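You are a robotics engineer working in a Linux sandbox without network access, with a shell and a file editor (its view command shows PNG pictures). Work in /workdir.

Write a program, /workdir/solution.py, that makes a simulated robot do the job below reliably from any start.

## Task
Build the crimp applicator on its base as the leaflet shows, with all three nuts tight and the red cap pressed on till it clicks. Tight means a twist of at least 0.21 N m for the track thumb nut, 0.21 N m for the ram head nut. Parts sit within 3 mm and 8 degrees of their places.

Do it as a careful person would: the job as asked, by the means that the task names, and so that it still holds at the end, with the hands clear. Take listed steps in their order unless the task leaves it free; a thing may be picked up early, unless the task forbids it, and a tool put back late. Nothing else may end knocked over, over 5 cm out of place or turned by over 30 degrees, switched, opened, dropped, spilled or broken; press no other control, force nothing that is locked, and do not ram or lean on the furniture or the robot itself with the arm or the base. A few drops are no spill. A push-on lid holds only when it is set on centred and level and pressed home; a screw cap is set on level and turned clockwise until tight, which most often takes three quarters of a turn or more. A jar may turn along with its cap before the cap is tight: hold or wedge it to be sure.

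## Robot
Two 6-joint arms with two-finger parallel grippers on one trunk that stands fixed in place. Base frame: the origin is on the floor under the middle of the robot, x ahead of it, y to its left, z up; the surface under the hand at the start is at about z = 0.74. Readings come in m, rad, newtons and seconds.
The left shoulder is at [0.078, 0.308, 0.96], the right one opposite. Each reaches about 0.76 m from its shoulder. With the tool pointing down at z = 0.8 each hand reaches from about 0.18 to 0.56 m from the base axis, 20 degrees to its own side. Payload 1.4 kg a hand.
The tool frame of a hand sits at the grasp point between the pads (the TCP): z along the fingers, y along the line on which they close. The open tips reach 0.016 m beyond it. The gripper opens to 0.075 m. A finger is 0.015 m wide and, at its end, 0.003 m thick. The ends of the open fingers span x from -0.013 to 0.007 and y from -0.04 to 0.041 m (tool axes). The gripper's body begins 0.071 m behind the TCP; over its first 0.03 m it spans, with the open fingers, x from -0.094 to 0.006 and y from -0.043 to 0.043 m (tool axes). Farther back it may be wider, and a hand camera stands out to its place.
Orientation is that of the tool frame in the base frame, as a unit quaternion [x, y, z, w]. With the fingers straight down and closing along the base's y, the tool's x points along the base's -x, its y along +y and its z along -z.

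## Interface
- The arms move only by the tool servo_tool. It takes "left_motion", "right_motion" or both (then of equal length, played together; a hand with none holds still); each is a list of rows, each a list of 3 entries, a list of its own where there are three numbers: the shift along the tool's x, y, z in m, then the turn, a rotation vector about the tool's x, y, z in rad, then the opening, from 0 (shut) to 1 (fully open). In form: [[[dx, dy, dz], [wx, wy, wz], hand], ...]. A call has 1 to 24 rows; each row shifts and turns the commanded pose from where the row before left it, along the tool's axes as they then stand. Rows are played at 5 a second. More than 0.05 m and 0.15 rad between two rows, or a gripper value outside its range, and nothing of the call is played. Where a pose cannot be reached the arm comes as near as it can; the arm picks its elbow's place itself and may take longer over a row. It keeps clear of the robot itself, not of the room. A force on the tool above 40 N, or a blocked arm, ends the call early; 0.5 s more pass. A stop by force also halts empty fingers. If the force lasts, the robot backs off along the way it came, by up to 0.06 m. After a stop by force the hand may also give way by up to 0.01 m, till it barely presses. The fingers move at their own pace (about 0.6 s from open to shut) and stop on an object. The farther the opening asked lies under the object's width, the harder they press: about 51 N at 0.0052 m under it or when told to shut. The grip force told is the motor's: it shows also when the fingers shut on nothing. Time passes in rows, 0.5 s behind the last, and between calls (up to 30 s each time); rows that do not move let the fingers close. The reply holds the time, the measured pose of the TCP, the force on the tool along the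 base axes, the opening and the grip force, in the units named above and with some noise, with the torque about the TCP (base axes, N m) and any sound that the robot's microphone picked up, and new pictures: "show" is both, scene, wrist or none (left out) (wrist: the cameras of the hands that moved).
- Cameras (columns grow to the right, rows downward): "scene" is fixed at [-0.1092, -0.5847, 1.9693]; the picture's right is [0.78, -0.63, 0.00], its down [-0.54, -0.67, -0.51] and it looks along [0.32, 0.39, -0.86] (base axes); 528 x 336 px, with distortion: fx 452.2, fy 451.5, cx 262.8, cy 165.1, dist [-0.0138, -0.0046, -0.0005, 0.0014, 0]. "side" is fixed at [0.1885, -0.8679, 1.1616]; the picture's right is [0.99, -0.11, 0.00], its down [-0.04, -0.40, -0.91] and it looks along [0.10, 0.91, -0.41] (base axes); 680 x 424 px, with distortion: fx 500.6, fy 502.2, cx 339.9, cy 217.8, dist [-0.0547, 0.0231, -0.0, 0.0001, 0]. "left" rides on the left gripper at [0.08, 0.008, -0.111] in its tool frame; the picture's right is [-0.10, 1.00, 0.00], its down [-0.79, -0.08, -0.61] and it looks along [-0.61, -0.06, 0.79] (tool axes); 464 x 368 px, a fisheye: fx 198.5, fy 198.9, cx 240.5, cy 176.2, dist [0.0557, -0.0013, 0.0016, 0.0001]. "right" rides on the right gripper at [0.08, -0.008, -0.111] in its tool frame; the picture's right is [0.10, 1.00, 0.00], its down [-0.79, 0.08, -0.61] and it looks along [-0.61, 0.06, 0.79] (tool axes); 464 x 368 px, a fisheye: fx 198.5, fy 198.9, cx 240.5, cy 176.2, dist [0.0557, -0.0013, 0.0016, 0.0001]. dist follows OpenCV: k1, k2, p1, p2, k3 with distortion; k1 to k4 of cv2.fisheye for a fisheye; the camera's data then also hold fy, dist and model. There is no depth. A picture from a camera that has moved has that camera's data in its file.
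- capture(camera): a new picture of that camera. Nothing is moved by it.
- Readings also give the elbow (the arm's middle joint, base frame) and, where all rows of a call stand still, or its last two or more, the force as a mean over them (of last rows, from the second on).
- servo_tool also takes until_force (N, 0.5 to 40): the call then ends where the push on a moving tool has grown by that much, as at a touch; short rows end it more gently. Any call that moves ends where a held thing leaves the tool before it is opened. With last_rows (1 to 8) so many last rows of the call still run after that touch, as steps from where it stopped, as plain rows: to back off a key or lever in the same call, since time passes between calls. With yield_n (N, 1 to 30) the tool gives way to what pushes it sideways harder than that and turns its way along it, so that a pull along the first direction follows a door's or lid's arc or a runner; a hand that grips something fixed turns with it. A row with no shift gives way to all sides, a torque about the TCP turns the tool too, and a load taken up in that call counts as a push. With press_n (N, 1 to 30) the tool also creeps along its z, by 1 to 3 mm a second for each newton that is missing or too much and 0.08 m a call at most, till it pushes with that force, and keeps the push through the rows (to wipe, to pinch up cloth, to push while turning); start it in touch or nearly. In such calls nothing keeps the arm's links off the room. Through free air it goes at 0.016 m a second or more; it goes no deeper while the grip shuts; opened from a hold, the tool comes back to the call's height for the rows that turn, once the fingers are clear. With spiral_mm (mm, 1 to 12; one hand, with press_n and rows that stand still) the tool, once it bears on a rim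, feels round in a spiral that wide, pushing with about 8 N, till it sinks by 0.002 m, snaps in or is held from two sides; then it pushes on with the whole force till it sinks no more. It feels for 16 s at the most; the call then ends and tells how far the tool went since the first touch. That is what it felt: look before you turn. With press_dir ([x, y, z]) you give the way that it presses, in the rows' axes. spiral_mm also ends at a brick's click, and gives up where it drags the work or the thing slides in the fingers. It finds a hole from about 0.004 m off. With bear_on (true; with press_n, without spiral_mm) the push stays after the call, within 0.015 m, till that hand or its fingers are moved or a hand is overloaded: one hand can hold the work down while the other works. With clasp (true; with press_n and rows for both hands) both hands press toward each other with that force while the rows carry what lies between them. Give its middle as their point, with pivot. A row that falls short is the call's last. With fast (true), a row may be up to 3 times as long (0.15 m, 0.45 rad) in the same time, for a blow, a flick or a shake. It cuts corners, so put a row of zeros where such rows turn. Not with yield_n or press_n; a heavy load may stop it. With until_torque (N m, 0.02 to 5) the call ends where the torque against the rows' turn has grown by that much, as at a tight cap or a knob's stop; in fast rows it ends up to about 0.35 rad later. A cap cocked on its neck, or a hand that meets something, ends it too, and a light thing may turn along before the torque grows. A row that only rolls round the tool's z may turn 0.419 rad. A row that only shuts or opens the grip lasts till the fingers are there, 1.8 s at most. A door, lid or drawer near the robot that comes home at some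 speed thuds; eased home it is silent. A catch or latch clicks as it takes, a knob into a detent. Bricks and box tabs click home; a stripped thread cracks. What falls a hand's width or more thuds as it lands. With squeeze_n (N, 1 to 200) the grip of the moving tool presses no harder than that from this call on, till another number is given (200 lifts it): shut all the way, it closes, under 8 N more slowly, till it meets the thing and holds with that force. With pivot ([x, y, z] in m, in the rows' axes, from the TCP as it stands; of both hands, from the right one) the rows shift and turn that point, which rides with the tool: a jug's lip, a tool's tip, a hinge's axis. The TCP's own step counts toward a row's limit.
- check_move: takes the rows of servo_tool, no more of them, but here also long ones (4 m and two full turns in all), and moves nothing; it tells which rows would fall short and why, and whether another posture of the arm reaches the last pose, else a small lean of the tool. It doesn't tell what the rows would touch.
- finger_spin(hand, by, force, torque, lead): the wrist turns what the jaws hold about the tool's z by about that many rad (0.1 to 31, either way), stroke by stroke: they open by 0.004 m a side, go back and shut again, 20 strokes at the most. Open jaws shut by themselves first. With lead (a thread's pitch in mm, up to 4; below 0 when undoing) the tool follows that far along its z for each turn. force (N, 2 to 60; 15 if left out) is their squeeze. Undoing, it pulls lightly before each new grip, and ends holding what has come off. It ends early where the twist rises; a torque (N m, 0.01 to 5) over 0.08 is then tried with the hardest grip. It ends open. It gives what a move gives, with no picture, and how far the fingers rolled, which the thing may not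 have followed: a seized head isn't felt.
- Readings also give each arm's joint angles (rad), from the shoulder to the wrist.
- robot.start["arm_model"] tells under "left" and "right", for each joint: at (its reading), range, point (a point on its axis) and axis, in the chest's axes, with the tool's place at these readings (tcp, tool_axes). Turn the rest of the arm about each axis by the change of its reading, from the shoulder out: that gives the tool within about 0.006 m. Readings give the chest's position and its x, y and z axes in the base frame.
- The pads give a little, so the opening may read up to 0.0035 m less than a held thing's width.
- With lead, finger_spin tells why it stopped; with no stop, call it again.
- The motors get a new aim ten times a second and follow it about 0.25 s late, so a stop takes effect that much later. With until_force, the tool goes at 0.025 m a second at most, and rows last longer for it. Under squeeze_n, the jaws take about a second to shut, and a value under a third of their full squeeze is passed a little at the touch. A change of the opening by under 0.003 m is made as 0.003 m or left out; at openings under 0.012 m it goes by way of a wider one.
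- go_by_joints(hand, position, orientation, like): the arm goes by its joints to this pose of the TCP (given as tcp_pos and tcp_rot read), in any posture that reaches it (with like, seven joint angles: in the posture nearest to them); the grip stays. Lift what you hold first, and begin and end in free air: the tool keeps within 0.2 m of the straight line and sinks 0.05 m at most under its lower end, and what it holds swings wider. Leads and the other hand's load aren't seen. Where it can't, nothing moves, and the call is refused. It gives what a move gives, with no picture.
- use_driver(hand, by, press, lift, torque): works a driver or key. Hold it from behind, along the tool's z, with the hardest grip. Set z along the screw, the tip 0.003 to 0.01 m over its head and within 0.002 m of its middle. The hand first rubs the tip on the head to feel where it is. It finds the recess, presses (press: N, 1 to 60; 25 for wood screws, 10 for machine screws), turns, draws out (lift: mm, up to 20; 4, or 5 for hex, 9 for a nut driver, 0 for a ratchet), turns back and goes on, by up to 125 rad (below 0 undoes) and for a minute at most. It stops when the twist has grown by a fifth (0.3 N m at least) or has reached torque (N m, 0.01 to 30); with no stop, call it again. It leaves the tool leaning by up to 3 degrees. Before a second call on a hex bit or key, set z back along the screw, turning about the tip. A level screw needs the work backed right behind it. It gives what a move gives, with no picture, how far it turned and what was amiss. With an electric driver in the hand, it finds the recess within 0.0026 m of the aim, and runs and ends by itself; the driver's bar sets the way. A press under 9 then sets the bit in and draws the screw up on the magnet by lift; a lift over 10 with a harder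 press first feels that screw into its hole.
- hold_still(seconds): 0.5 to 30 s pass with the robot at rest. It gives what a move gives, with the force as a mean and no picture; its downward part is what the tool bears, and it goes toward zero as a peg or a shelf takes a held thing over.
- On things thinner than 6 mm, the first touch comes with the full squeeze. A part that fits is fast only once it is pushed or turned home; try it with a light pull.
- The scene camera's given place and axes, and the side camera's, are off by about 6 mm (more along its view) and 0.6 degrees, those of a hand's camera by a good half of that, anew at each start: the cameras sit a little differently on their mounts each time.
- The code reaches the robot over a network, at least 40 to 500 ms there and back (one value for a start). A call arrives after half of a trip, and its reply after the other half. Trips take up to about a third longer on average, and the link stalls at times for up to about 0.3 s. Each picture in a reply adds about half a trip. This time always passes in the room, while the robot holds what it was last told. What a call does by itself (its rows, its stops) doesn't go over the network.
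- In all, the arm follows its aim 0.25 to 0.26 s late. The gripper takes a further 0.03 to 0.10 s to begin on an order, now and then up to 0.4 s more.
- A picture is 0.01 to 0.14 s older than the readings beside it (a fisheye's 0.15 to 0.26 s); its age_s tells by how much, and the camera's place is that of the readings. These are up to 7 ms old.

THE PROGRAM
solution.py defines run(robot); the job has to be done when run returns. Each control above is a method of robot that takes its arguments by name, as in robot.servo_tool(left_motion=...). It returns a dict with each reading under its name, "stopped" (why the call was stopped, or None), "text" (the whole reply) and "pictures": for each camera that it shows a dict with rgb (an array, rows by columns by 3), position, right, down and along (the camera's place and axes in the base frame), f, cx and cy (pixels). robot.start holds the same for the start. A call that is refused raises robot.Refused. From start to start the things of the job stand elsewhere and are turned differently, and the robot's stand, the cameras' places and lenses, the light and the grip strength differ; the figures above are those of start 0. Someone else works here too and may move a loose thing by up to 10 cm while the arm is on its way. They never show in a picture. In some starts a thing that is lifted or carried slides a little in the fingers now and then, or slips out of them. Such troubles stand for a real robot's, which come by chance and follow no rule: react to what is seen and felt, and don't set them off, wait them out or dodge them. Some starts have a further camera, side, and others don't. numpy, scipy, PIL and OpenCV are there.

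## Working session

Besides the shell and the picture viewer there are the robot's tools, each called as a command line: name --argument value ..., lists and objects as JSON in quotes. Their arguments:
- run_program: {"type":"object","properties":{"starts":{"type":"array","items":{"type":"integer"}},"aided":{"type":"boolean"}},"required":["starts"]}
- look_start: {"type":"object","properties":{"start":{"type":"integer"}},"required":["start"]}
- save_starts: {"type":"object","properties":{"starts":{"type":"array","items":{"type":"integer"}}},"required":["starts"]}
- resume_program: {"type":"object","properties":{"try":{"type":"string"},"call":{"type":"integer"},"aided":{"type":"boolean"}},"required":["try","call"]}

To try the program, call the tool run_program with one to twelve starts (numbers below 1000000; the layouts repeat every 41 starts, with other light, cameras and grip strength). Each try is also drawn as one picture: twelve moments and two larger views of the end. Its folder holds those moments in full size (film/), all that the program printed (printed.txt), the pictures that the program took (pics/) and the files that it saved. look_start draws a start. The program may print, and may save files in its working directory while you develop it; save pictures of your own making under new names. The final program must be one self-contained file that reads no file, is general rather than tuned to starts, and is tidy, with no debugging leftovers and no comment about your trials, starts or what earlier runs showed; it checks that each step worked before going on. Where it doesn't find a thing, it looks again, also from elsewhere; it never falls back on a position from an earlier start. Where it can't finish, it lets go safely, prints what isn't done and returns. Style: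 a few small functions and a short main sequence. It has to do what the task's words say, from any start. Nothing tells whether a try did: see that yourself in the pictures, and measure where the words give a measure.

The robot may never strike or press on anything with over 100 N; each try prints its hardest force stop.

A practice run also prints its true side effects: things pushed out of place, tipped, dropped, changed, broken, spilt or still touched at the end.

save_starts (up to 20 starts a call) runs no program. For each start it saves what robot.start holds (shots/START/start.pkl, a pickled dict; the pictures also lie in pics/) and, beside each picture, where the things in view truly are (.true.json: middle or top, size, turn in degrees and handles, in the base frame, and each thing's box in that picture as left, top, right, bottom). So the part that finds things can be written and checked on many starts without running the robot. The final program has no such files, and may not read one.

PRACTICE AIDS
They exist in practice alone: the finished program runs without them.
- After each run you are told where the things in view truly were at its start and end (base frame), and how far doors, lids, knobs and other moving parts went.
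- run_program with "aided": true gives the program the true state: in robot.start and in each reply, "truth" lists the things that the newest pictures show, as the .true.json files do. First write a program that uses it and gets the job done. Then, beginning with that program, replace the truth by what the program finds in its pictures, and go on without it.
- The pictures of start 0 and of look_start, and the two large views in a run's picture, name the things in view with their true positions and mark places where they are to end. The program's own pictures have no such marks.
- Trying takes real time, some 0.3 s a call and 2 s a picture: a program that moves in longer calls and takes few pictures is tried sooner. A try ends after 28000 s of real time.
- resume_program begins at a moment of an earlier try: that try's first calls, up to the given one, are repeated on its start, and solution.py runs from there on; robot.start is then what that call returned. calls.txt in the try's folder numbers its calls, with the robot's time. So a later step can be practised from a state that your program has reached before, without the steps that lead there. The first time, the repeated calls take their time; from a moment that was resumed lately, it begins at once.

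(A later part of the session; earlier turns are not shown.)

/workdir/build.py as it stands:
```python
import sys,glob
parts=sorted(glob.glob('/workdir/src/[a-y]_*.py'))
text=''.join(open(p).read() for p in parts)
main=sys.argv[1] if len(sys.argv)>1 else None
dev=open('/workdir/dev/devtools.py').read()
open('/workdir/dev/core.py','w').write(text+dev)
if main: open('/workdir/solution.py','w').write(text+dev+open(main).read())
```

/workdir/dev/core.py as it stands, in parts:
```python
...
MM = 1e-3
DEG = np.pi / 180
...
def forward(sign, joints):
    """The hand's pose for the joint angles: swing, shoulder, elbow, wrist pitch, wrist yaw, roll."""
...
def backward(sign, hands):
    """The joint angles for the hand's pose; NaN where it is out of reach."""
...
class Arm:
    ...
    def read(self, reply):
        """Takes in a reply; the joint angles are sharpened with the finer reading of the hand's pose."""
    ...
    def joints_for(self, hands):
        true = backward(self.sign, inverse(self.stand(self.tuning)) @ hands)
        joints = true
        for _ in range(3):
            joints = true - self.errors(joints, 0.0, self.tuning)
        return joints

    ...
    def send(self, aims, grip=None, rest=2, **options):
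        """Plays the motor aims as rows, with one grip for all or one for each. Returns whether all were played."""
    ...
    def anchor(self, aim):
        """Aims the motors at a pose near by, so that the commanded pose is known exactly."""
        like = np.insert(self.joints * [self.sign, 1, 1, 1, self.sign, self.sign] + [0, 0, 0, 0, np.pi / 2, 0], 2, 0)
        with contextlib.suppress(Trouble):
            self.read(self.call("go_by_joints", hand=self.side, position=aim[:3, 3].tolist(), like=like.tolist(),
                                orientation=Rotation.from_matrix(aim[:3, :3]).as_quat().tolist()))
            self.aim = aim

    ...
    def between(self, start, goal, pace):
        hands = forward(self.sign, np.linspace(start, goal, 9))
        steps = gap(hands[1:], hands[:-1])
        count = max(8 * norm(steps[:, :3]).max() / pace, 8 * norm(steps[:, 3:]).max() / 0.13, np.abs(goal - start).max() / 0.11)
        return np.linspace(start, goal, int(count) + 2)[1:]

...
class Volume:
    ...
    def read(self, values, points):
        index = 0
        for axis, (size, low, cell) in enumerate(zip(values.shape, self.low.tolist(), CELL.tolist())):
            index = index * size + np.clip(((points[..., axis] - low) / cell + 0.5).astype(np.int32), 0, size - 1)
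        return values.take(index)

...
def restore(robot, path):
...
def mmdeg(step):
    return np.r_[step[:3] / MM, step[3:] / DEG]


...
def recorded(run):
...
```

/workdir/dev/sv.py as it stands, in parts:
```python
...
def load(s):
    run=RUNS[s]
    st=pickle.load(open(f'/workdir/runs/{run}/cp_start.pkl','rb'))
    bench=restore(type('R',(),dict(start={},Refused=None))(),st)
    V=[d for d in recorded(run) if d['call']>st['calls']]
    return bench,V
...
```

```bash
cd /workdir/dev; cat > t73.py <<'E'
from t37 import *
run='052_start103'; R=recorded(run)
bench=restore(Rb,f'/workdir/runs/{run}/cp_start.pkl'); arm=bench.arms[0]
print((arm.tuning[:18]/DEG).round(2), mmdeg(arm.tuning[18:24]), mmdeg(arm.tuning[24:]))
for d in R:
    if d['call']>88:
        j=arm.joints_for(d['hand']); print(d['call'],d['side'],d['hand'][:3,3].round(3)*1000,d['hand'][:3,2].round(2),'motor',j.round(2),'true',backward(-1,d['hand']).round(2), d['picture'].get('age_s'))
E
OMP_NUM_THREADS=1 python t73.py; sed -n 90,112p ../runs/052_start103/calls.txt | tr '\n' ';'; cut -c1-200 ../runs/052_start103/log.txt | tail -n +90
```

```text
[-0.73 -0.27 -0.14 -5.99 -3.9  -5.03  0.    0.05 -0.05  0.59  1.2   0.    0.13 -0.04  0.01  0.05 -0.    0.03] [-27.02  -2.07   0.88  -0.12  -0.43  -0.43] [ 2.6   0.77 -2.74  0.25 -0.17  0.19]
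89 left [565. 217. 792.] [ 0.45 -0.26 -0.85] motor [-0.09  0.9   1.34  0.5   0.28  0.43] true [-0.13  0.8   1.52  0.31  0.2   0.34] 0.212
93 left [578. 207. 764.] [ 0.46 -0.25 -0.85] motor [-0.11  1.    1.27  0.46  0.26  0.41] true [-0.15  0.9   1.45  0.26  0.18  0.32] 0.185
96 left [566.  37. 836.] [ 0.4  -0.23 -0.89] motor [-0.43  1.25  0.47  1.05  0.11  0.15] true [-0.47  1.04  0.88  0.75  0.03  0.04] 0.203
100 left [381.  71. 954.] [ 0.42 -0.01 -0.91] motor [-0.6   0.36  1.53  1.   -0.17 -0.49] true [-0.66  0.28  1.62  0.89 -0.26 -0.62] 0.202
101 left [381.  71. 954.] [ 0.42 -0.01 -0.91] motor [-0.6   0.36  1.53  1.   -0.17 -0.49] true [-0.66  0.28  1.62  0.89 -0.26 -0.62] 0.188
104 left [569.  37. 841.] [ 0.36 -0.37 -0.86] motor [-0.4   1.17  0.62  0.95  0.26  0.4 ] true [-0.45  1.    0.95  0.69  0.17  0.29] 0.214
106 left [377.  73. 948.] [ 0.41 -0.   -0.91] motor [-0.6   0.36  1.55  1.   -0.17 -0.49] true [-0.66  0.28  1.64  0.89 -0.25 -0.62] 0.212
108 left [379.  72. 951.] [ 0.41 -0.01 -0.91] motor [-0.6   0.36  1.54  1.   -0.17 -0.49] true [-0.66  0.28  1.63  0.89 -0.25 -0.62] 0.194
111 left [570.  31. 844.] [ 0.43 -0.25 -0.87] motor [-0.44  1.21  0.53  0.99  0.1   0.15] true [-0.48  1.01  0.9   0.71  0.02  0.04] 0.212
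114 left [575.  33. 811.] [ 0.42 -0.24 -0.88] motor [-0.43  1.3   0.47  0.97  0.11  0.15] true [-0.47  1.09  0.88  0.67  0.02  0.04] 0.195
119 left [382.  70. 954.] [ 0.43 -0.01 -0.9 ] motor [-0.6   0.36  1.53  0.99 -0.17 -0.49] true [-0.66  0.28  1.62  0.88 -0.26 -0.62] 0.187
120 left [382.  70. 954.] [ 0.43 -0.01 -0.9 ] motor [-0.6   0.36  1.53  0.99 -0.17 -0.49] true [-0.66  0.28  1.62  0.88 -0.26 -0.62] 0.192
123 left [564.  36. 838.] [ 0.49  0.01 -0.87] motor [-0.48  1.27  0.41  1.11 -0.18 -0.35] true [-0.52  1.05  0.84  0.8  -0.26 -0.46] 0.204
127 left [380.  71. 951.] [ 0.42 -0.01 -0.91] motor [-0.6   0.35  1.55  0.99 -0.17 -0.49] true [-0.66  0.27  1.64  0.88 -0.25 -0.62] 0.211
128 left [380.  71. 951.] [ 0.42 -0.01 -0.91] motor [-0.6   0.35  1.55  0.99 -0.17 -0.49] true [-0.66  0.27  1.63  0.88 -0.25 -0.62] 0.194
131 left [572.  35. 857.] [ 0.52 -0.14 -0.84] motor [-0.45  1.1   0.7   0.87 -0.04 -0.09] true [-0.5   0.95  0.98  0.65 -0.12 -0.2 ] 0.217
134 left [570.  35. 820.] [ 0.47 -0.12 -0.87] motor [-0.45  1.23  0.57  0.94 -0.04 -0.09] true [-0.5   1.05  0.91  0.68 -0.12 -0.2 ] 0.191
141 left [381.  70. 950.] [ 0.41 -0.   -0.91] motor [-0.6   0.37  1.52  1.01 -0.17 -0.49] true [-0.66  0.29  1.61  0.9  -0.25 -0.62] 0.186
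142 left [381.  70. 951.] [ 0.41 -0.   -0.91] motor [-0.6   0.37  1.52  1.01 -0.17 -0.49] true [-0.67  0.29  1.61  0.9  -0.25 -0.62] 0.215
145 left [562.  42. 843.] [ 0.33 -0.33 -0.88] motor [-0.41  1.22  0.49  1.08  0.24  0.41] true [-0.45  1.01  0.89  0.78  0.15  0.3 ] 0.189
149 left [383.  69. 956.] [ 0.43 -0.02 -0.9 ] motor [-0.6   0.36  1.53  0.99 -0.17 -0.48] true [-0.66  0.27  1.61  0.88 -0.25 -0.62] 0.198
150 left [383.  69. 956.] [ 0.43 -0.02 -0.9 ] motor [-0.6   0.36  1.53  0.99 -0.17 -0.48] true [-0.66  0.27  1.61  0.88 -0.25 -0.62] 0.204
154 left [563.  39. 849.] [ 0.41 -0.24 -0.88] motor [-0.43  1.16  0.59  1.    0.1   0.16] true [-0.48  0.98  0.92  0.74  0.02  0.05] 0.194
157 left [577.  32. 812.] [ 0.42 -0.25 -0.87] motor [-0.43  1.31  0.45  0.98  0.11  0.16] true [-0.48  1.09  0.87  0.67  0.03  0.05] 0.201
161 left [379.  71. 951.] [ 0.42 -0.01 -0.91] motor [-0.6   0.35  1.54  0.99 -0.17 -0.49] true [-0.67  0.27  1.63  0.88 -0.26 -0.62] 0.204
162 left [379.  71. 951.] [ 0.42 -0.01 -0.91] motor [-0.6   0.35  1.54  0.99 -0.17 -0.49] true [-0.67  0.27  1.63  0.88 -0.26 -0.62] 0.212
165 left [569.  37. 844.] [ 0.47 -0.12 -0.88] motor [-0.45  1.24  0.47  1.05 -0.03 -0.09] true [-0.5   1.03  0.87  0.76 -0.11 -0.2 ] 0.186
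90 232.2 s servo_tool;91 234.3 s servo_tool;92 235.4 s servo_tool;93 236.3 s servo_tool;94 238.4 s servo_tool;95 240.8 s servo_tool;96 241.7 s servo_tool;97 245.6 s servo_tool;98 246.5 s go_by_joints;99 247.7 s servo_tool;100 248.6 s servo_tool;101 251.9 s servo_tool;102 254.8 s servo_tool;103 255.7 s servo_tool;104 256.8 s servo_tool;105 260.0 s servo_tool;106 260.9 s servo_tool;107 264.2 s servo_tool;108 265.3 s servo_tool;109 268.4 s servo_tool;110 269.3 s servo_tool;111 270.4 s servo_tool;112 271.9 s servo_tool; 307 STEP 0 pivot bush attempt 9
 316 search 0.41062015244439587 0.5040425517018002 802 [ 0.54 -0.03  0.74]
 318   held 0.56 like 0.77 67 [-0.3  -0.04  0.03  0.09 -0.71 -0.05]
 321   not at rest [ 0.02  0.73 -0.38 -0.98  0.02  0.02]
 324   base first 0.08 0.2 0.1
 324   base 0.2 805 [ -8.97   3.73 -10.74  -0.79   1.09  -0.05]
 324 TROUBLE the base is not where it was 
 324 STEP 0 pivot bush attempt 10
 326 stopped: stopped in row 11 (left hand): the arm was blocked; the commanded pose is now the measured one []
 326 TROUBLE the left arm was stopped 
 326 STEP 0 pivot bush attempt 11
 334 search 0.4068980578213842 0.4982813474200801 827 [ 0.54 -0.03  0.74]
 336   held 0.59 like 0.81 68 [-0.07  0.01 -0.12  0.04 -0.24 -0.02]
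 339   not at rest [-0.01 -0.01 -0.83 -1.06 -0.09 -0.  ]
 340   not at rest [ 0.02 -0.04  0.5  -0.11 -0.02  0.01]
 342   base first 0.12 0.41 0.23
 342   base 0.41 805 [ 6.6  -4.41  1.12 -0.02  0.13 -0.01]
 342   held 0.57 like 0.76 69 [ 0.33 -0.06 -0.01 -0.22  0.69  0.11]
 342   TRUE error [ 0.46 -0.4  -0.27]
 344   not at rest [ 0.01 -0.31  0.13 -0.75 -0.    0.01]
 346   base first 0.07 0.17 0.09
 346   base 0.17 765 [12.42 -0.08  6.27 -0.26  0.05 -0.81]
 346 TROUBLE the base is not where it was 
 346 STEP 0 pivot bush attempt 12
 348 stopped: stopped in row 11 (left hand): the arm was blocked; the commanded pose is now the measured one []
 348 TROUBLE the left arm was stopped 
 348 STEP 0 pivot bush attempt 13
 355 search 0.39978852528890363 0.500646987763962 808 [ 0.54 -0.03  0.74]
 356   held 0.58 like 0.80 68 [-0.26  0.07  0.13  0.01 -0.24  0.  ]
 359   not at rest [ 0.01  0.13  0.15 -0.91  0.01  0.01]
 361   base first 0.07 0.09 0.08
 361   base 0.09 799 [ -0.46   8.1  -10.37   0.08   0.39  -0.06]
 361 TROUBLE the base is not where it was 
 364 stopped: stopped in row 15 (left hand): the arm was blocked; the commanded pose is now the measured one []
 367 END
```

```bash
cd /workdir/dev; cat > t74.py <<'E'
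from t37 import *
import glob,re
for path in sorted(glob.glob('/workdir/runs/05[12]_start*')):
    run=path.split('/')[-1]; bench=restore(Rb,path+'/cp_start.pkl'); E=[]
    with open(path+'/views.pkl','rb') as f:
        while True:
            try: d=pickle.load(f)
            except EOFError: break
            if d['call']<50: continue
            arm=bench.arms[d['side']=='right']; E.append((arm.joints_for(d['hand'])[2],d['load'] is not None))
    E=np.array(E); log=open(path+'/log.txt').read()
    print(run,'base x %.3f'%bench.base[0,3],'stand',[round(a.tuning[18]/MM) for a in bench.arms],'load',np.sort(E[E[:,1]==1,0])[:6].round(2),'free',np.sort(E[E[:,1]==0,0])[:6].round(2),'unrest',log.count('not at rest'),'blocked',log.count('blocked'),'force',log.count('passed its limit'))
E
OMP_NUM_THREADS=1 python t74.py
```

```text
051_start65 base x 0.486 stand [19, 6] load [0.58 0.62 0.73 0.79 0.8  0.89] free [0.65 0.67 0.78 0.79 0.8  0.82] unrest 0 blocked 0 force 0
051_start69 base x 0.487 stand [12, -2] load [0.5  0.5  0.54 0.55 0.55 0.56] free [0.5  0.58 0.6  0.6  0.63 0.64] unrest 1 blocked 0 force 0
051_start70 base x 0.424 stand [5, 10] load [0.58 0.72 0.81 0.85 0.91 0.96] free [0.63 0.85 0.87 0.89 0.91 0.96] unrest 0 blocked 0 force 0
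051_start72 base x 0.486 stand [-6, -4] load [0.62 0.63 0.64 0.67 0.68 0.78] free [0.45 0.58 0.59 0.65 0.74 0.79] unrest 0 blocked 0 force 0
051_start76 base x 0.436 stand [-2, -7] load [0.8  0.85 0.85 0.87 0.97 1.01] free [0.54 0.65 0.76 0.78 0.83 0.84] unrest 1 blocked 0 force 1
051_start77 base x 0.475 stand [8, 6] load [0.51 0.68 0.69 0.73 0.76 0.76] free [0.62 0.81 0.82 0.83 0.84 0.84] unrest 0 blocked 0 force 0
051_start79 base x 0.479 stand [3, 7] load [0.48 0.55 0.66 0.71 0.72 0.73] free [0.62 0.65 0.7  0.71 0.73 0.75] unrest 0 blocked 0 force 0
051_start80 base x 0.486 stand [6, 14] load [0.54 0.57 0.63 0.67 0.68 0.68] free [0.7  0.72 0.74 0.76 0.89 0.91] unrest 0 blocked 0 force 0
052_start102 base x 0.485 stand [5, 2] load [0.59 0.62 0.64 0.64 0.66 0.67] free [0.64 0.66 0.67 0.69 0.72 0.75] unrest 1 blocked 0 force 0
052_start103 base x 0.537 stand [-27, 1] load [0.41 0.45 0.47 0.47 0.47 0.49] free [0.69 0.84 0.96 1.03 1.03 1.18] unrest 13 blocked 7 force 0
052_start104 base x 0.485 stand [-1, 5] load [0.62 0.76 0.79 0.82 0.83 0.85] free [0.52 0.66 0.66 0.77 0.77 0.83] unrest 0 blocked 0 force 0
052_start45 base x 0.433 stand [-12, 1] load [0.52 0.62 0.87 0.94 1.36 1.36] free [0.56 0.57 0.58 0.59 0.59 0.61] unrest 0 blocked 0 force 0
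052_start78 base x 0.485 stand [-11, 14] load [0.56 0.63 0.69 0.69 0.69 0.73] free [0.58 0.59 0.59 0.61 0.61 0.61] unrest 1 blocked 0 force 1
052_start83 base x 0.485 stand [-11, -3] load [0.51 0.57 0.64 0.69 0.75 0.76] free [0.53 0.59 0.59 0.61 0.68 0.73] unrest 2 blocked 0 force 0
052_start88 base x 0.486 stand [-3, 0] load [0.58 0.58 0.61 0.64 0.7  0.7 ] free [0.58 0.59 0.6  0.61 0.67 0.69] unrest 1 blocked 0 force 0
052_start91 base x 0.586 stand [-3, 4] load [0.41 0.42 0.43 0.49 0.54 0.55] free [0.48 0.5  0.56 0.59 0.67 0.68] unrest 0 blocked 0 force 0
052_start93 base x 0.424 stand [4, 2] load [0.88 0.91 0.92 0.92 0.93 1.01] free [0.64 0.75 0.78 0.79 0.82 0.84] unrest 0 blocked 0 force 0
052_start96 base x 0.485 stand [22, 16] load [0.66 0.67 0.7  0.71 0.74 0.74] free [0.68 0.74 0.79 0.82 0.85 0.86] unrest 0 blocked 0 force 0
```

```bash
cd /workdir; cat > dev/m_exp.py <<'E'


def run(robot):
    bench = restore(robot, "/workdir/runs/052_start103/cp_start.pkl")
    arm = bench.arms[0]
    arm.read(robot.start)
    print(robot.start["text"])
    for _ in range(6):
        r = robot.servo_tool(left_motion=[[[0, 0, 0], [0, 0, 0], 0]])
        arm.read(r)
        print(r["time_s"], (arm.joints / DEG).round(2), arm.force, np.array(r["left_elbow"]), r["stopped"])
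    arm.grip = 0
    arm.anchor(forward(arm.sign, arm.joints))
    start = arm.joints
    goal = np.array([-0.6, 0.36, 1.53, 1.0, -0.17, -0.49])
    for a, b in ((start, goal), (goal, start), (start, goal)):
        path = arm.between(a, b, 0.03)
        ok = arm.send(path, rest=0)
        print(len(path), ok, arm.reply["text"][:600])
        for _ in range(4):
            r = robot.servo_tool(left_motion=[[[0, 0, 0], [0, 0, 0], 0]])
            arm.read(r)
            print(r["time_s"], ((arm.joints - b) / DEG).round(2), arm.force, r["stopped"])
E
python build.py dev/m_exp.py
```

```text
(no output)
```

resume_program --try "052_start103" --call 95 --aided true

```text
start 103: the program ran to its end; ended at 270 s after 24 calls; force stops 0; side effects: ap bush is still touched; picture: runs/053_start103/film.png
truly, at the start (base frame, m): applicator base middle [0.535, -0.03, 0.778], turned -90.0 degrees; track spacer middle [0.408, 0.206, 0.756], turned 179.0 degrees; drag washer middle [0.506, 0.254, 0.752], turned -176.0 degrees; track spacer middle [0.418, 0.171, 0.756], turned -74.0 degrees; drag washer middle [0.487, 0.116, 0.75], turned 176.0 degrees; feed track middle [0.39, 0.305, 0.753], turned -90.0 degrees; strip guide middle [0.46, 0.305, 0.752], turned -90.0 degrees; pivot bush middle [0.577, 0.21, 0.754], turned -90.0 degrees; feed lever middle [0.59, 0.272, 0.753], turned -131.0 degrees; applicator ram middle [0.536, -0.225, 0.8], turned -90.0 degrees; wire anvil middle [0.442, -0.236, 0.761], turned 74.0 degrees; wire crimper middle [0.577, -0.315, 0.779], turned -90.0 degrees; insulation anvil middle [0.337, -0.343, 0.753], turned -46.0 degrees; insulation crimper middle [0.577, -0.385, 0.779], turned -90.0 degrees; wire dial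 middle [0.358, -0.23, 0.753], turned -13.0 degrees; insulation dial middle [0.452, -0.191, 0.753], turned -157.0 degrees
truly, at the end (base frame, m): applicator base middle [0.535, -0.03, 0.778], turned -90.0 degrees; track spacer middle [0.408, 0.206, 0.756], turned 179.0 degrees; drag washer middle [0.506, 0.254, 0.752], turned -176.0 degrees; track spacer middle [0.418, 0.171, 0.756], turned -74.0 degrees; drag washer middle [0.487, 0.116, 0.75], turned 176.0 degrees; feed track middle [0.39, 0.305, 0.753], turned -90.0 degrees; strip guide middle [0.46, 0.305, 0.752], turned -90.0 degrees; pivot bush middle [0.374, 0.078, 0.918], turned -62.0 degrees; feed lever middle [0.59, 0.272, 0.753], turned -131.0 degrees; applicator ram middle [0.536, -0.225, 0.8], turned -90.0 degrees; wire anvil middle [0.442, -0.236, 0.761], turned 74.0 degrees; wire crimper middle [0.577, -0.315, 0.779], turned -90.0 degrees; insulation anvil middle [0.337, -0.343, 0.753], turned -46.0 degrees; insulation crimper middle [0.577, -0.385, 0.779], turned -90.0 degrees; wire dial middle [0.358, -0.23, 0.753], turned -13.0 degrees; insulation dial middle [0.452, -0.191, 0.753], turned -157.0 degrees
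 [-1.1, 0.8, -1.3]
left_ft_torque: [0.03, 0.0, 0.0]
left_width: 0.0235
left_grasp_force: 56.7
left_joint angles: [0.595, 0.361, 0.0, 1.6, 0.965, 1.733, 0.485]
left_elbow: [0.1541, 0.237, 1.2068]
right_tcp_pos: [0.2883, -0.4107, 1.0081]
right_tcp_rot: [0.226, 0.974, -0.002, 0.006]
right_wrist_force: [0.2, 0.8, 0.0]
right_ft_torque: [0.02, -0.01, -0.05]
right_width: 0.0751
right_grasp_force: 0.1
right_joint angles: [-0.452, 0.091, 0.0, 1.618, 1.422, 1.573, 0.003]
right_elbow: [0.099, -
252.5 [ 0.27  0.07  3.75 -2.11  0.46  0.29] [-2.   1.4 -1.8] None
253.5 [ 0.28  0.02  3.28 -2.09  0.45  0.28] [-2.3  0.7 -1.9] None
254.4 [ 0.28  0.01  3.27 -2.09  0.45  0.28] [-1.6  1.1 -1.4] None
255.3 [ 0.28  0.02  3.26 -2.1   0.45  0.28] [-1.1  0.8 -2.1] None
10 True time_s: 258.0
left_tcp_pos: [0.5608, 0.0555, 0.8213]
left_tcp_rot: [0.292, 0.941, -0.075, 0.153]
left_wrist_force: [-4.3, 2.3, -0.5]
left_ft_torque: [0.01, 0.01, 0.01]
left_width: 0.0235
left_grasp_force: 55.8
left_joint angles: [0.435, 1.241, 0.0, 0.501, 1.073, 1.464, -0.15]
left_elbow: [0.305, 0.186, 1.0451]
right_tcp_pos: [0.2883, -0.4107, 1.0081]
right_tcp_rot: [0.226, 0.974, -0.002, 0.006]
right_wrist_force: [-0.6, 0.0, -0.1]
right_ft_torque: [-0.03, -0.01, 0.02]
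right_width: 0.0751
right_grasp_force: 0.2
right_joint angles: [-0.452, 0.091, 0.0, 1.618, 1.422, 1.573, 0.003]
right_elbow: [0
258.9 [-0.27  1.43 -0.89  1.69 -0.3  -0.29] [ 5.9 -2.7  0.2] None
259.9 [-0.27  1.39 -0.71  1.09 -0.31 -0.32] [ 4.2 -2.8 -0.2] None
260.8 [-0.26  1.4  -0.65  1.02 -0.31 -0.32] [ 4.7 -1.3 -0.2] None
261.7 [-0.26  1.41 -0.21  0.97 -0.3  -0.29] [ 4.3 -1.6  0.5] None
10 False time_s: 265.9
left_tcp_pos: [0.3736, 0.0946, 0.9193]
left_tcp_rot: [0.05, 0.99, 0.017, 0.13]
left_wrist_force: [-2.3, 2.3, -1.4]
left_ft_torque: [-0.01, 0.04, -0.04]
left_width: 0.0235
left_grasp_force: 56.0
left_joint angles: [0.599, 0.368, 0.0, 1.613, 0.955, 1.735, 0.482]
left_elbow: [0.1549, 0.235, 1.2059]
right_tcp_pos: [0.2883, -0.4108, 1.0081]
right_tcp_rot: [0.226, 0.974, -0.002, 0.006]
right_wrist_force: [0.8, 0.0, -0.2]
right_ft_torque: [-0.01, 0.04, -0.02]
right_width: 0.0751
right_grasp_force: 0.1
right_joint angles: [-0.452, 0.091, 0.0, 1.618, 1.422, 1.573, 0.003]
right_elbow: [0.0
266.9 [ 0.08  0.5   4.27 -2.57  0.31  0.46] [-2.4  1.2 -1.5] None
267.8 [ 0.06  0.49  3.76 -2.57  0.31  0.44] [-0.8  1.2 -1.8] None
268.8 [ 0.07  0.49  3.74 -2.58  0.33  0.44] [-1.2  2.9 -1.1] None
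269.7 [ 0.07  0.48  3.74 -2.6   0.31  0.44] [-2.1  1.3 -0.4] None
```

```bash
cd /workdir; wc -l src/*.py dev/main.py dev/devtools.py; cat dev/main.py; ls runs | tail -15
```

```text
   263 src/a_geometry.py
   223 src/b_models.py
   100 src/c_hand.py
   201 src/d_vision.py
   267 src/e_arm.py
   179 src/f_calibrate.py
   105 src/g_bench.py
   245 src/h_finding.py
   244 src/i_planning.py
   242 src/j_looking.py
    61 src/k_dragging.py
   131 src/l_handling.py
   238 src/m_mounting.py
   102 src/n_screwing.py
    96 src/p_job.py
    22 dev/main.py
   146 dev/devtools.py
  2865 total


def run(robot):
    robot = Counted(robot)
    pickle.dump(robot.start.get("truth"), open("truth.pkl", "wb"))
    arms = [Arm(robot, "left"), Arm(robot, "right")]
    bench = Bench(arms, calibrate(arms))
    checkpoint("start", bench)
    work(bench)


def work(bench, last=20):
    try:
        for number, step in enumerate(STEPS[:last]):
            if step not in bench.seated:
                carry_out(bench, step)
                checkpoint(str(number), bench)
        print("done")
    except Trouble as trouble:
        print("NOT DONE", trouble)
    leave(bench)
    note("END")
051_start76
051_start77
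051_start79
051_start80
052_start102
052_start103
052_start104
052_start45
052_start78
052_start83
052_start88
052_start91
052_start93
052_start96
053_start103
```

```bash
cd /workdir; cat src/e_arm.py src/p_job.py
```

```text
# ---------------------------------------------------------------- one arm

FRICTION = np.array([0.17, 0.8, 0.33, 0.22, 0.25, 0.2]) * DEG
STIFFNESS = np.array([80.0, 80, 80, 20, 12, 10])
BACKLASH = 0.16 * DEG
SHOULDER = np.array([0, 1, 0, 0, 0, 0])
PARKED = np.array([0, 0.1, 1.62, 1.42, 0, 0])
# An arm's joint zeros, sag, backlash, stand and camera mount: their usual values, and the doubts about them.
USUAL_TUNING = np.r_[0, -0.6, 0.4, 0, 0, 0, 0, 0.06, 0, 0.45, 0.45, np.zeros(11), -0.5, np.zeros(7)] * DEG
TUNING_DOUBT = np.r_[np.array([0.5, 0.9, 0.9, 2.5, 1.5, 2.5, 0.01, 0.04, 0.07, 0.25, 0.3, 0.01]) * DEG,
                     np.array([0.2, 0.04, 0.04, 0.04, 0.04, 0.1]) * DEG, spread(20, 0.4), spread(3.5, 0.4)]


class Arm:
    def __init__(self, robot, side):
        self.robot, self.side, self.sign = robot, side, {"right": 1, "left": -1}[side]
        self.tuning, self.slack, self.droop = USUAL_TUNING, np.zeros(6), np.zeros(6)
        self.joints, self.grip, self.load, self.stop, self.heard = None, 1.0, None, "", ""
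        self.trail, self.setbacks = [], []  # the stops of its last journey; poses from which things went wrong
        self.read(robot.start)
        self.aim = self.errand = forward(self.sign, self.joints)
        self.told_mount = inverse(self.aim) @ camera_pose(robot.start["pictures"][side])
        self.sight = View(robot.start["pictures"][side], self.told_mount)

    def read(self, reply):
        """Takes in a reply; the joint angles are sharpened with the finer reading of the hand's pose."""
        self.reply = reply
        angles = np.array(reply[self.side + "_joint angles"])[[0, 1, 3, 4, 5, 6]] - [0, 0, 0, 0, np.pi / 2, 0]
        joints = angles * [self.sign, 1, 1, 1, self.sign, self.sign]
        told = pose(reply[self.side + "_tcp_pos"], Rotation.from_quat(reply[self.side + "_tcp_rot"]).as_matrix())
        noise = np.r_[spread(0.1, 0.07), np.full(6, 0.04 * DEG)]
        rates = np.vstack([jacobian(self.sign, joints), np.eye(6)]) / noise[:, None]
        errors = np.r_[gap(told, forward(self.sign, joints)), np.zeros(6)] / noise
        self.pass_through(joints + np.linalg.lstsq(rates, errors, rcond=None)[0])
        self.width, self.force = reply[self.side + "_width"], np.array(reply[self.side + "_wrist_force"])

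    def call(self, tool, **arguments):
        try:
            reply = getattr(self.robot, tool)(**arguments)
        except self.robot.Refused as refusal:
            raise Trouble(f"the {self.side} arm refused a move: {refusal}") from None
        self.heard += " ".join(line for line in reply["text"].split("\n") if line.startswith("heard"))
        if "heard" in reply["text"]:
            note("  ", [line for line in reply["text"].split("\n") if "heard" in line])
        return reply

    def pass_through(self, joints):
        if self.joints is not None:
            self.slack = np.clip(self.slack + (joints - self.joints) / BACKLASH, -1, 1)
        self.joints = joints

    def errors(self, joints, slack, tuning):
        return tuning[:6] + tuning[6:12] * weight_levers(self.sign, joints) - tuning[12:18] * slack

    def stand(self, tuning):
        foot = pose(shoulder(self.sign))
        return nudged(foot, tuning[18:24]) @ inverse(foot)

    def hand_at(self, joints, slack=0.0, tuning=None):
        """Where the hand truly is when the motors read these angles."""
        tuning = self.tuning if tuning is None else tuning
        return self.stand(tuning) @ forward(self.sign, joints + self.errors(joints, slack, tuning))

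    def joints_for(self, hands):
        true = backward(self.sign, inverse(self.stand(self.tuning)) @ hands)
        joints = true
        for _ in range(3):
            joints = true - self.errors(joints, 0.0, self.tuning)
        return joints

    def reach(self, hand):
        joints = self.joints_for(hand)
        if joint_room(joints) < -0.08:
            raise Trouble(f"the {self.side} arm can't reach there")
        return joints

    def room(self, hands):
        """How far the joints are from their ends for these poses, by the motors' readings and in truth."""
        return np.minimum(joint_room(self.joints_for(hands)), joint_room(backward(self.sign, hands)) + 0.02)

    def wariness(self, hands):
        """What it costs to hold the hand again as it was held when things went wrong."""
        return sum(2.0 * (norm((hands - bad)[:, :2, 3]) < 0.045) * (norm((hands - bad)[:, :3, :3].reshape(-1, 9)) < 0.3) for bad in self.setbacks)

    @property
    def hand(self):
        return self.hand_at(self.joints, self.slack)

    @property
    def mount(self):
        return nudged(self.told_mount, self.tuning[24:])

    def would_see(self, hands, points):
        """For each pose of the open hand and each point: whether the camera would have it in its picture."""
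        local, sight = carry(inverse(hands), points).reshape(-1, 3), self.sight.moved(self.mount)
        shown = sight.within(sight.project(local), 12)
        shown[shown] = ~hidden(sight.eye, local[shown], hand_shape(75).planes, -3 * MM)
        return shown.reshape(len(hands), -1)

    def body(self):
        """The hand and what it holds, as things in the room."""
        things = [(hand_with_camera(round(self.width / MM)), self.hand)]
        return things + [(self.load.shape, self.hand @ self.load.in_hand)] if self.load else things

    def zones(self):
        return [(LINK_ZONE, at) for at in links(self.sign, self.joints)] + [(HAND_ZONE, self.hand)]

    def look(self):
        """A picture from the hand's camera, taken again if the arm had not come to rest."""
        for _ in range(4):
            before = self.joints
            reply = self.call("servo_tool", **{self.side + "_motion": [[[0, 0, 0], [0, 0, 0], self.grip]]}, show="wrist")
            self.read(reply)
            if np.abs(self.joints - before).max() < 0.5 * DEG:
                break
            note("  not at rest", (self.joints - before) / DEG)
        picture = reply["pictures"][self.side]
        record(self, reply)
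        riders = [(hand_shape(round(self.width / MM)), self.hand)]
        if self.load:
            riders.append((self.load.shape, self.hand @ self.load.in_hand))
        return View(picture, self.hand @ self.mount, riders)

    def send(self, aims, grip=None, rest=2, **options):
        """Plays the motor aims as rows, with one grip for all or one for each. Returns whether all were played."""
        targets = list(forward(self.sign, np.reshape(aims, (-1, 6))))
        grips = np.clip(np.broadcast_to(self.grip if grip is None else grip, max(len(targets), 1)), 0, 1).tolist()
        limits = np.array([0.048, 0.145]) * (3 if options.get("fast") else 1)
        last, rows, self.grip, self.stop = self.aim, [], grips[-1], ""
        for target, opening in zip(targets, grips):
            start, way = last, gap(target, last)
            count = int((norm(way.reshape(2, 3)) / limits).max()) + 1
            for i in range(count):
                following = nudged(start, way * (i + 1) / count)
                last, step = following, gap(inverse(last) @ following, np.eye(4)).round(7)
                rows.append([step[:3].tolist(), step[3:].tolist(), opening])
        rows += [[[0, 0, 0], [0, 0, 0], self.grip]] * rest
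        for first in range(0, len(rows), 24):
            reply = self.call("servo_tool", **{self.side + "_motion": rows[first:first + 24]}, **options)
            if reply["stopped"] or "short" in reply["text"]:
                note("stopped:", reply["stopped"], [line for line in reply["text"].split("\n") if "short" in line])
                self.read(reply)
                self.aim, self.grip, self.stop = forward(self.sign, self.joints), grips[0], reply["stopped"] or ""
                self.anchor(forward(self.sign, self.aim_for(self.joints)))
                return False
        self.aim, self.reply = last, reply
        return True

    def anchor(self, aim):
        """Aims the motors at a pose near by, so that the commanded pose is known exactly."""
        like = np.insert(self.joints * [self.sign, 1, 1, 1, self.sign, self.sign] + [0, 0, 0, 0, np.pi / 2, 0], 2, 0)
        with contextlib.suppress(Trouble):
            self.read(self.call("go_by_joints", hand=self.side, position=aim[:3, 3].tolist(), like=like.tolist(),
                                orientation=Rotation.from_matrix(aim[:3, :3]).as_quat().tolist()))
            self.aim = aim

    def follow(self, path, grip=None, rest=2, free=True, push=0.0):
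        """Moves through the joint angles of the path, with the aims leading by the joints' friction."""
        aims, last, way = [], self.joints, np.zeros(6)
        for joints in path:
            moving = np.abs(joints - last) > 0.03 * DEG
            way, last = np.where(moving, np.sign(joints - last), way), np.where(moving, joints, last)
            aims.append(self.aim_for(joints) + way * FRICTION)
        if not self.send(np.array(aims) + push, grip, rest):
            raise Surprise(f"the {self.side} arm was stopped")
        for joints in path[:-1]:
            self.pass_through(joints)
        self.read(self.reply)
        if free:
            self.droop = np.clip(self.droop + 0.4 * (path[-1] - self.joints), -1.5 * DEG, 1.5 * DEG)

    def strain(self, joints, force):
        """How far the aims must lead the joints for the hand to bear on something with this force."""
        return jacobian(self.sign, joints)[:3].T @ force / STIFFNESS

    def aim_for(self, joints):
        """The aims that hold the joints at these angles against the weight of the arm and its load."""
        return joints + self.droop + (self.strain(joints, self.load.kind.weight * UP) if self.load else 0)

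    def bear(self, joints, force, shake=0):
        """Pushes toward the posture with the force, shaking the joints loose so many times."""
        lead = self.strain(joints, force)
        aim = self.aim_for(joints) + lead + FRICTION * SHOULDER * np.sign(lead)
        signs = np.array([(1, 0, 1, -1, 1, 1), (1, 0, -1, 1, -1, -1), (-1, 0, -1, 1, -1, 1), (-1, 0, 1, -1, 1, -1)] * shake)
        if not self.send([aim, *(aim + signs.reshape(-1, 6) * (2 * FRICTION + 0.3 * DEG)), aim], rest=1):
            raise Trouble(f"the {self.side} arm was stopped")
        self.read(self.reply)

    def straight(self, start, goal, pace):
        """The joint angles along a straight line of the hand."""
        step = gap(goal, start)
        count = int(max(norm(step[:3]) / pace, norm(step[3:]) / 0.12)) + 1
        path = self.joints_for(nudged(start, np.arange(1, count + 1)[:, None] / count * step))
        if joint_room(path).min() < -0.04:
            raise Trouble(f"the {self.side} arm can't go straight there")
        return path

    def glide(self, goal, pace=10 * MM, **options):
        self.follow(self.straight(self.hand_at(self.joints), goal, pace), **options)

    def open_to(self, width, rest=3, **options):
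        self.send([], width / OPENING, rest, **options)
        self.read(self.reply)

    def bulk(self, joints, things, width=None, limit=15 * MM):
        """How far the hand and its load stay from the things in these postures."""
        hands = self.hand_at(joints)
        room = clearance(hand_with_camera(round((width or self.width) / MM)), hands, things, limit)
        if self.load:
            room = np.minimum(room, clearance(self.load.shape, hands @ self.load.in_hand, things, limit))
        return room

    def between(self, start, goal, pace):
        hands = forward(self.sign, np.linspace(start, goal, 9))
        steps = gap(hands[1:], hands[:-1])
        count = max(8 * norm(steps[:, :3]).max() / pace, 8 * norm(steps[:, 3:]).max() / 0.13, np.abs(goal - start).max() / 0.11)
        return np.linspace(start, goal, int(count) + 2)[1:]

    def exits(self, joints):
        """Postures over this one: straight up if that is in reach, else by raising the shoulder."""
        heights = np.array([0.03, 0.06, 0.1, 0.14, 0.2])
        over = self.joints_for(raised(self.hand_at(joints), heights))
        lifted = np.clip(joints + heights[:, None] / 0.45 * [0, -1, 0, 1, 0, 0], JOINT_LOW, JOINT_HIGH)
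        return np.where(joint_room(over)[:, None] > 0.02, over, lifted)

    def route(self, goal, things, width):
        """The shortest chain of postures that leads clear of the things."""
        hubs = [PARKED + [swing * self.sign, 0, 0, 0, 0, 0] for swing in (-0.5, 0, 0.45)]
        stops = np.array([self.joints, goal, *self.exits(self.joints), *self.exits(goal), *hubs, *self.trail])
        places = self.hand_at(stops)[:, :3, 3]
        lengths = norm(places[:, None] - places) + 0.05 * norm(stops[:, None] - stops) + 0.01
        end_rooms, clear = self.bulk(stops[:2], things, width) - 1.5 * MM, set()
        while True:
            before, chain = dijkstra(lengths, indices=1, return_predecessors=True)[1], [0]
            if before[0] < 0:
                raise Trouble(f"the {self.side} arm finds no clear way")
            while chain[-1] != 1:
                chain.append(before[chain[-1]])
            for a, b in sorted(set(zip(chain, chain[1:])) - clear):
                leg = self.between(stops[a], stops[b], 12 * MM)
                from_ends = norm(self.hand_at(leg)[:, None, :3, 3] - places[:2])
                needed = np.minimum(14 * MM, (end_rooms + 0.15 * np.maximum(from_ends - 0.03, 0)).min(1))
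                if (self.bulk(leg, things, width) < needed).any():
                    lengths[a, b] = lengths[b, a] = np.inf
                    break
                clear.add((a, b))
            else:
                return stops[chain]

    def travel(self, goal, things, width=None):
        """Goes to the posture by a way that stays clear of the things, and opens to the width as it arrives."""
        if joint_room(goal) < -0.02:
            raise Trouble(f"the {self.side} arm can't reach there")
        self.errand = self.hand_at(goal)
        if width and width < self.width - 3 * MM:
            self.open_to(width, rest=1)
        stops, path = self.route(goal, things, self.width), []
        for a, b in zip(stops, stops[1:]):
            path += [*self.between(a, b, 0.03), b]
        grips = np.full(len(path), self.grip)
        if width and width > self.width + 3 * MM:
            cramped = np.flatnonzero(self.bulk(np.array(path[:-2] or path), things, width) < 10 * MM)
            grips[min(cramped.max(initial=-1) + 2, len(path) - 1):] = width / OPENING
        self.trail = stops
        self.follow(path, grips, rest=0)


# ---------------------------------------------------------------- the job

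ATTEMPTS = 14


def fetch(bench, step, attempt):
    """Takes the step's part, setting it down and taking it anew as needed. Returns the arm and the part's spin."""
    for handled in range(6):
        parts = sorted((part for part in bench.loose if part.kind is step.kind and part.merit), key=lambda part: -part.merit)
        if not parts:
            raise Surprise(f"the {step.kind.name} is not to be seen")
        part = next((part for part in parts if part.is_perched), parts[attempt // 2 % len(parts)])
        examine(bench, part, attempt + handled)
        off_seat = np.abs(gap(part.at @ part.kind.alike, bench.base @ step.seat) / spread(2.5, 8)).max(-1).min()
        if off_seat < 1 and attempt < 6 and step.kind not in (CAP, *NUTS):
            bench.loose.remove(part)
            bench.seated.append(step)
            raise Trouble(f"the {step.kind.name} has dropped into its seat")
        if make_way(bench, part):
            continue
        move = plan(bench, part, step, whim=min(attempt // 2, 3))
        take(bench, part, move, attempt)
        if move.stopover is None:
            return move.arm, move.spin
        set_down(bench, move.arm, move.stopover)
    raise Trouble(f"the {step.kind.name} does not come to lie as it should")


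def notice_drops(bench):
    """Counts a part that has left the fingers as loose again, and notes where it came down if that was on the applicator."""
    for arm in bench.arms:
        if arm.load and arm.width < 2 * MM:
            part, arm.load, bench.stale = arm.load, None, True
            fall = raised(arm.hand @ part.in_hand, -np.arange(0, 0.4, 2 * MM))
            landings = fall[clearance(part.shape, fall, bench.applicator()) < MM]
            part.at, part.merit, part.fell = (landings[0], 0.3, landings[0]) if len(landings) else (on_table(arm.hand), 0, None)
            part.level, part.rivals = False, ()
            bench.loose.append(part)


def put_in(bench, step, attempt):
    """Brings the step's part into its place from wherever it is. Returns the arm, and whether it felt the seat."""
    arm = next((arm for arm in bench.arms if arm.load), None)
    if arm:
        if bench.stale:
            bench.find_base(arm)
            fit_held(arm, arm.look(), [], swing=5)
        for spins in step.leanings[:, None] @ step.kind.alike:
            best = handiest(bench, arm, raised(bench.base @ step.seat, 2 * MM) @ spins, LEAVING_SLACK, step.descent)
            if best is not None and (attempt % 2 == 0 or step.kind.is_tall or bench.stale):
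                return arm, Mounting(bench, arm, step, spins[best]).run()
        set_aside(bench, arm)
    if bench.stale:
        bench.find_base(bench.arms[0])
        survey(bench)
    arm, spin = fetch(bench, step, attempt)
    return arm, Mounting(bench, arm, step, spin).run()


def carry_out(bench, step):
    """Does one line of the leaflet, and tries again after whatever goes wrong."""
    for arm in bench.arms:
        arm.setbacks = []
    for attempt in range(ATTEMPTS):
        note("STEP", STEPS.index(step), step.kind.name, "attempt", attempt)
        try:
            if step not in bench.seated:
                arm, felt_home = put_in(bench, step, attempt)
            else:
                arm, felt_home = bench.arms[step.place[1] < 0], False
                bench.find_base(arm)
                if step.kind in NUTS:
                    check_seat(bench, arm, step, True, PITCH * max(THREAD_TURNS - bench.turns, 0))
            if step.kind in NUTS:
                arm, felt_home = Screwing(bench, step, attempt).run(), True
            return check_seat(bench, arm, step, felt_home)
        except (Trouble, ValueError) as trouble:
            note("TROUBLE", trouble, "" if isinstance(trouble, Trouble) else __import__("traceback").format_exc())
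            print(f"{step.kind.name}: {trouble}")
            bench.stale |= isinstance(trouble, Surprise) or attempt % 3 == 2
            for arm in bench.arms:
                arm.setbacks.append(arm.errand)
            notice_drops(bench)
    raise Trouble(f"gave up on the {step.kind.name}")


def leave(bench):
    """Puts down what a hand still holds and takes both hands clear."""
    for arm in bench.arms:
        with contextlib.suppress(Trouble):
            if arm.load:
                set_aside(bench, arm)
        with contextlib.suppress(Trouble):
            park(arm, bench.obstacles(arm))
```

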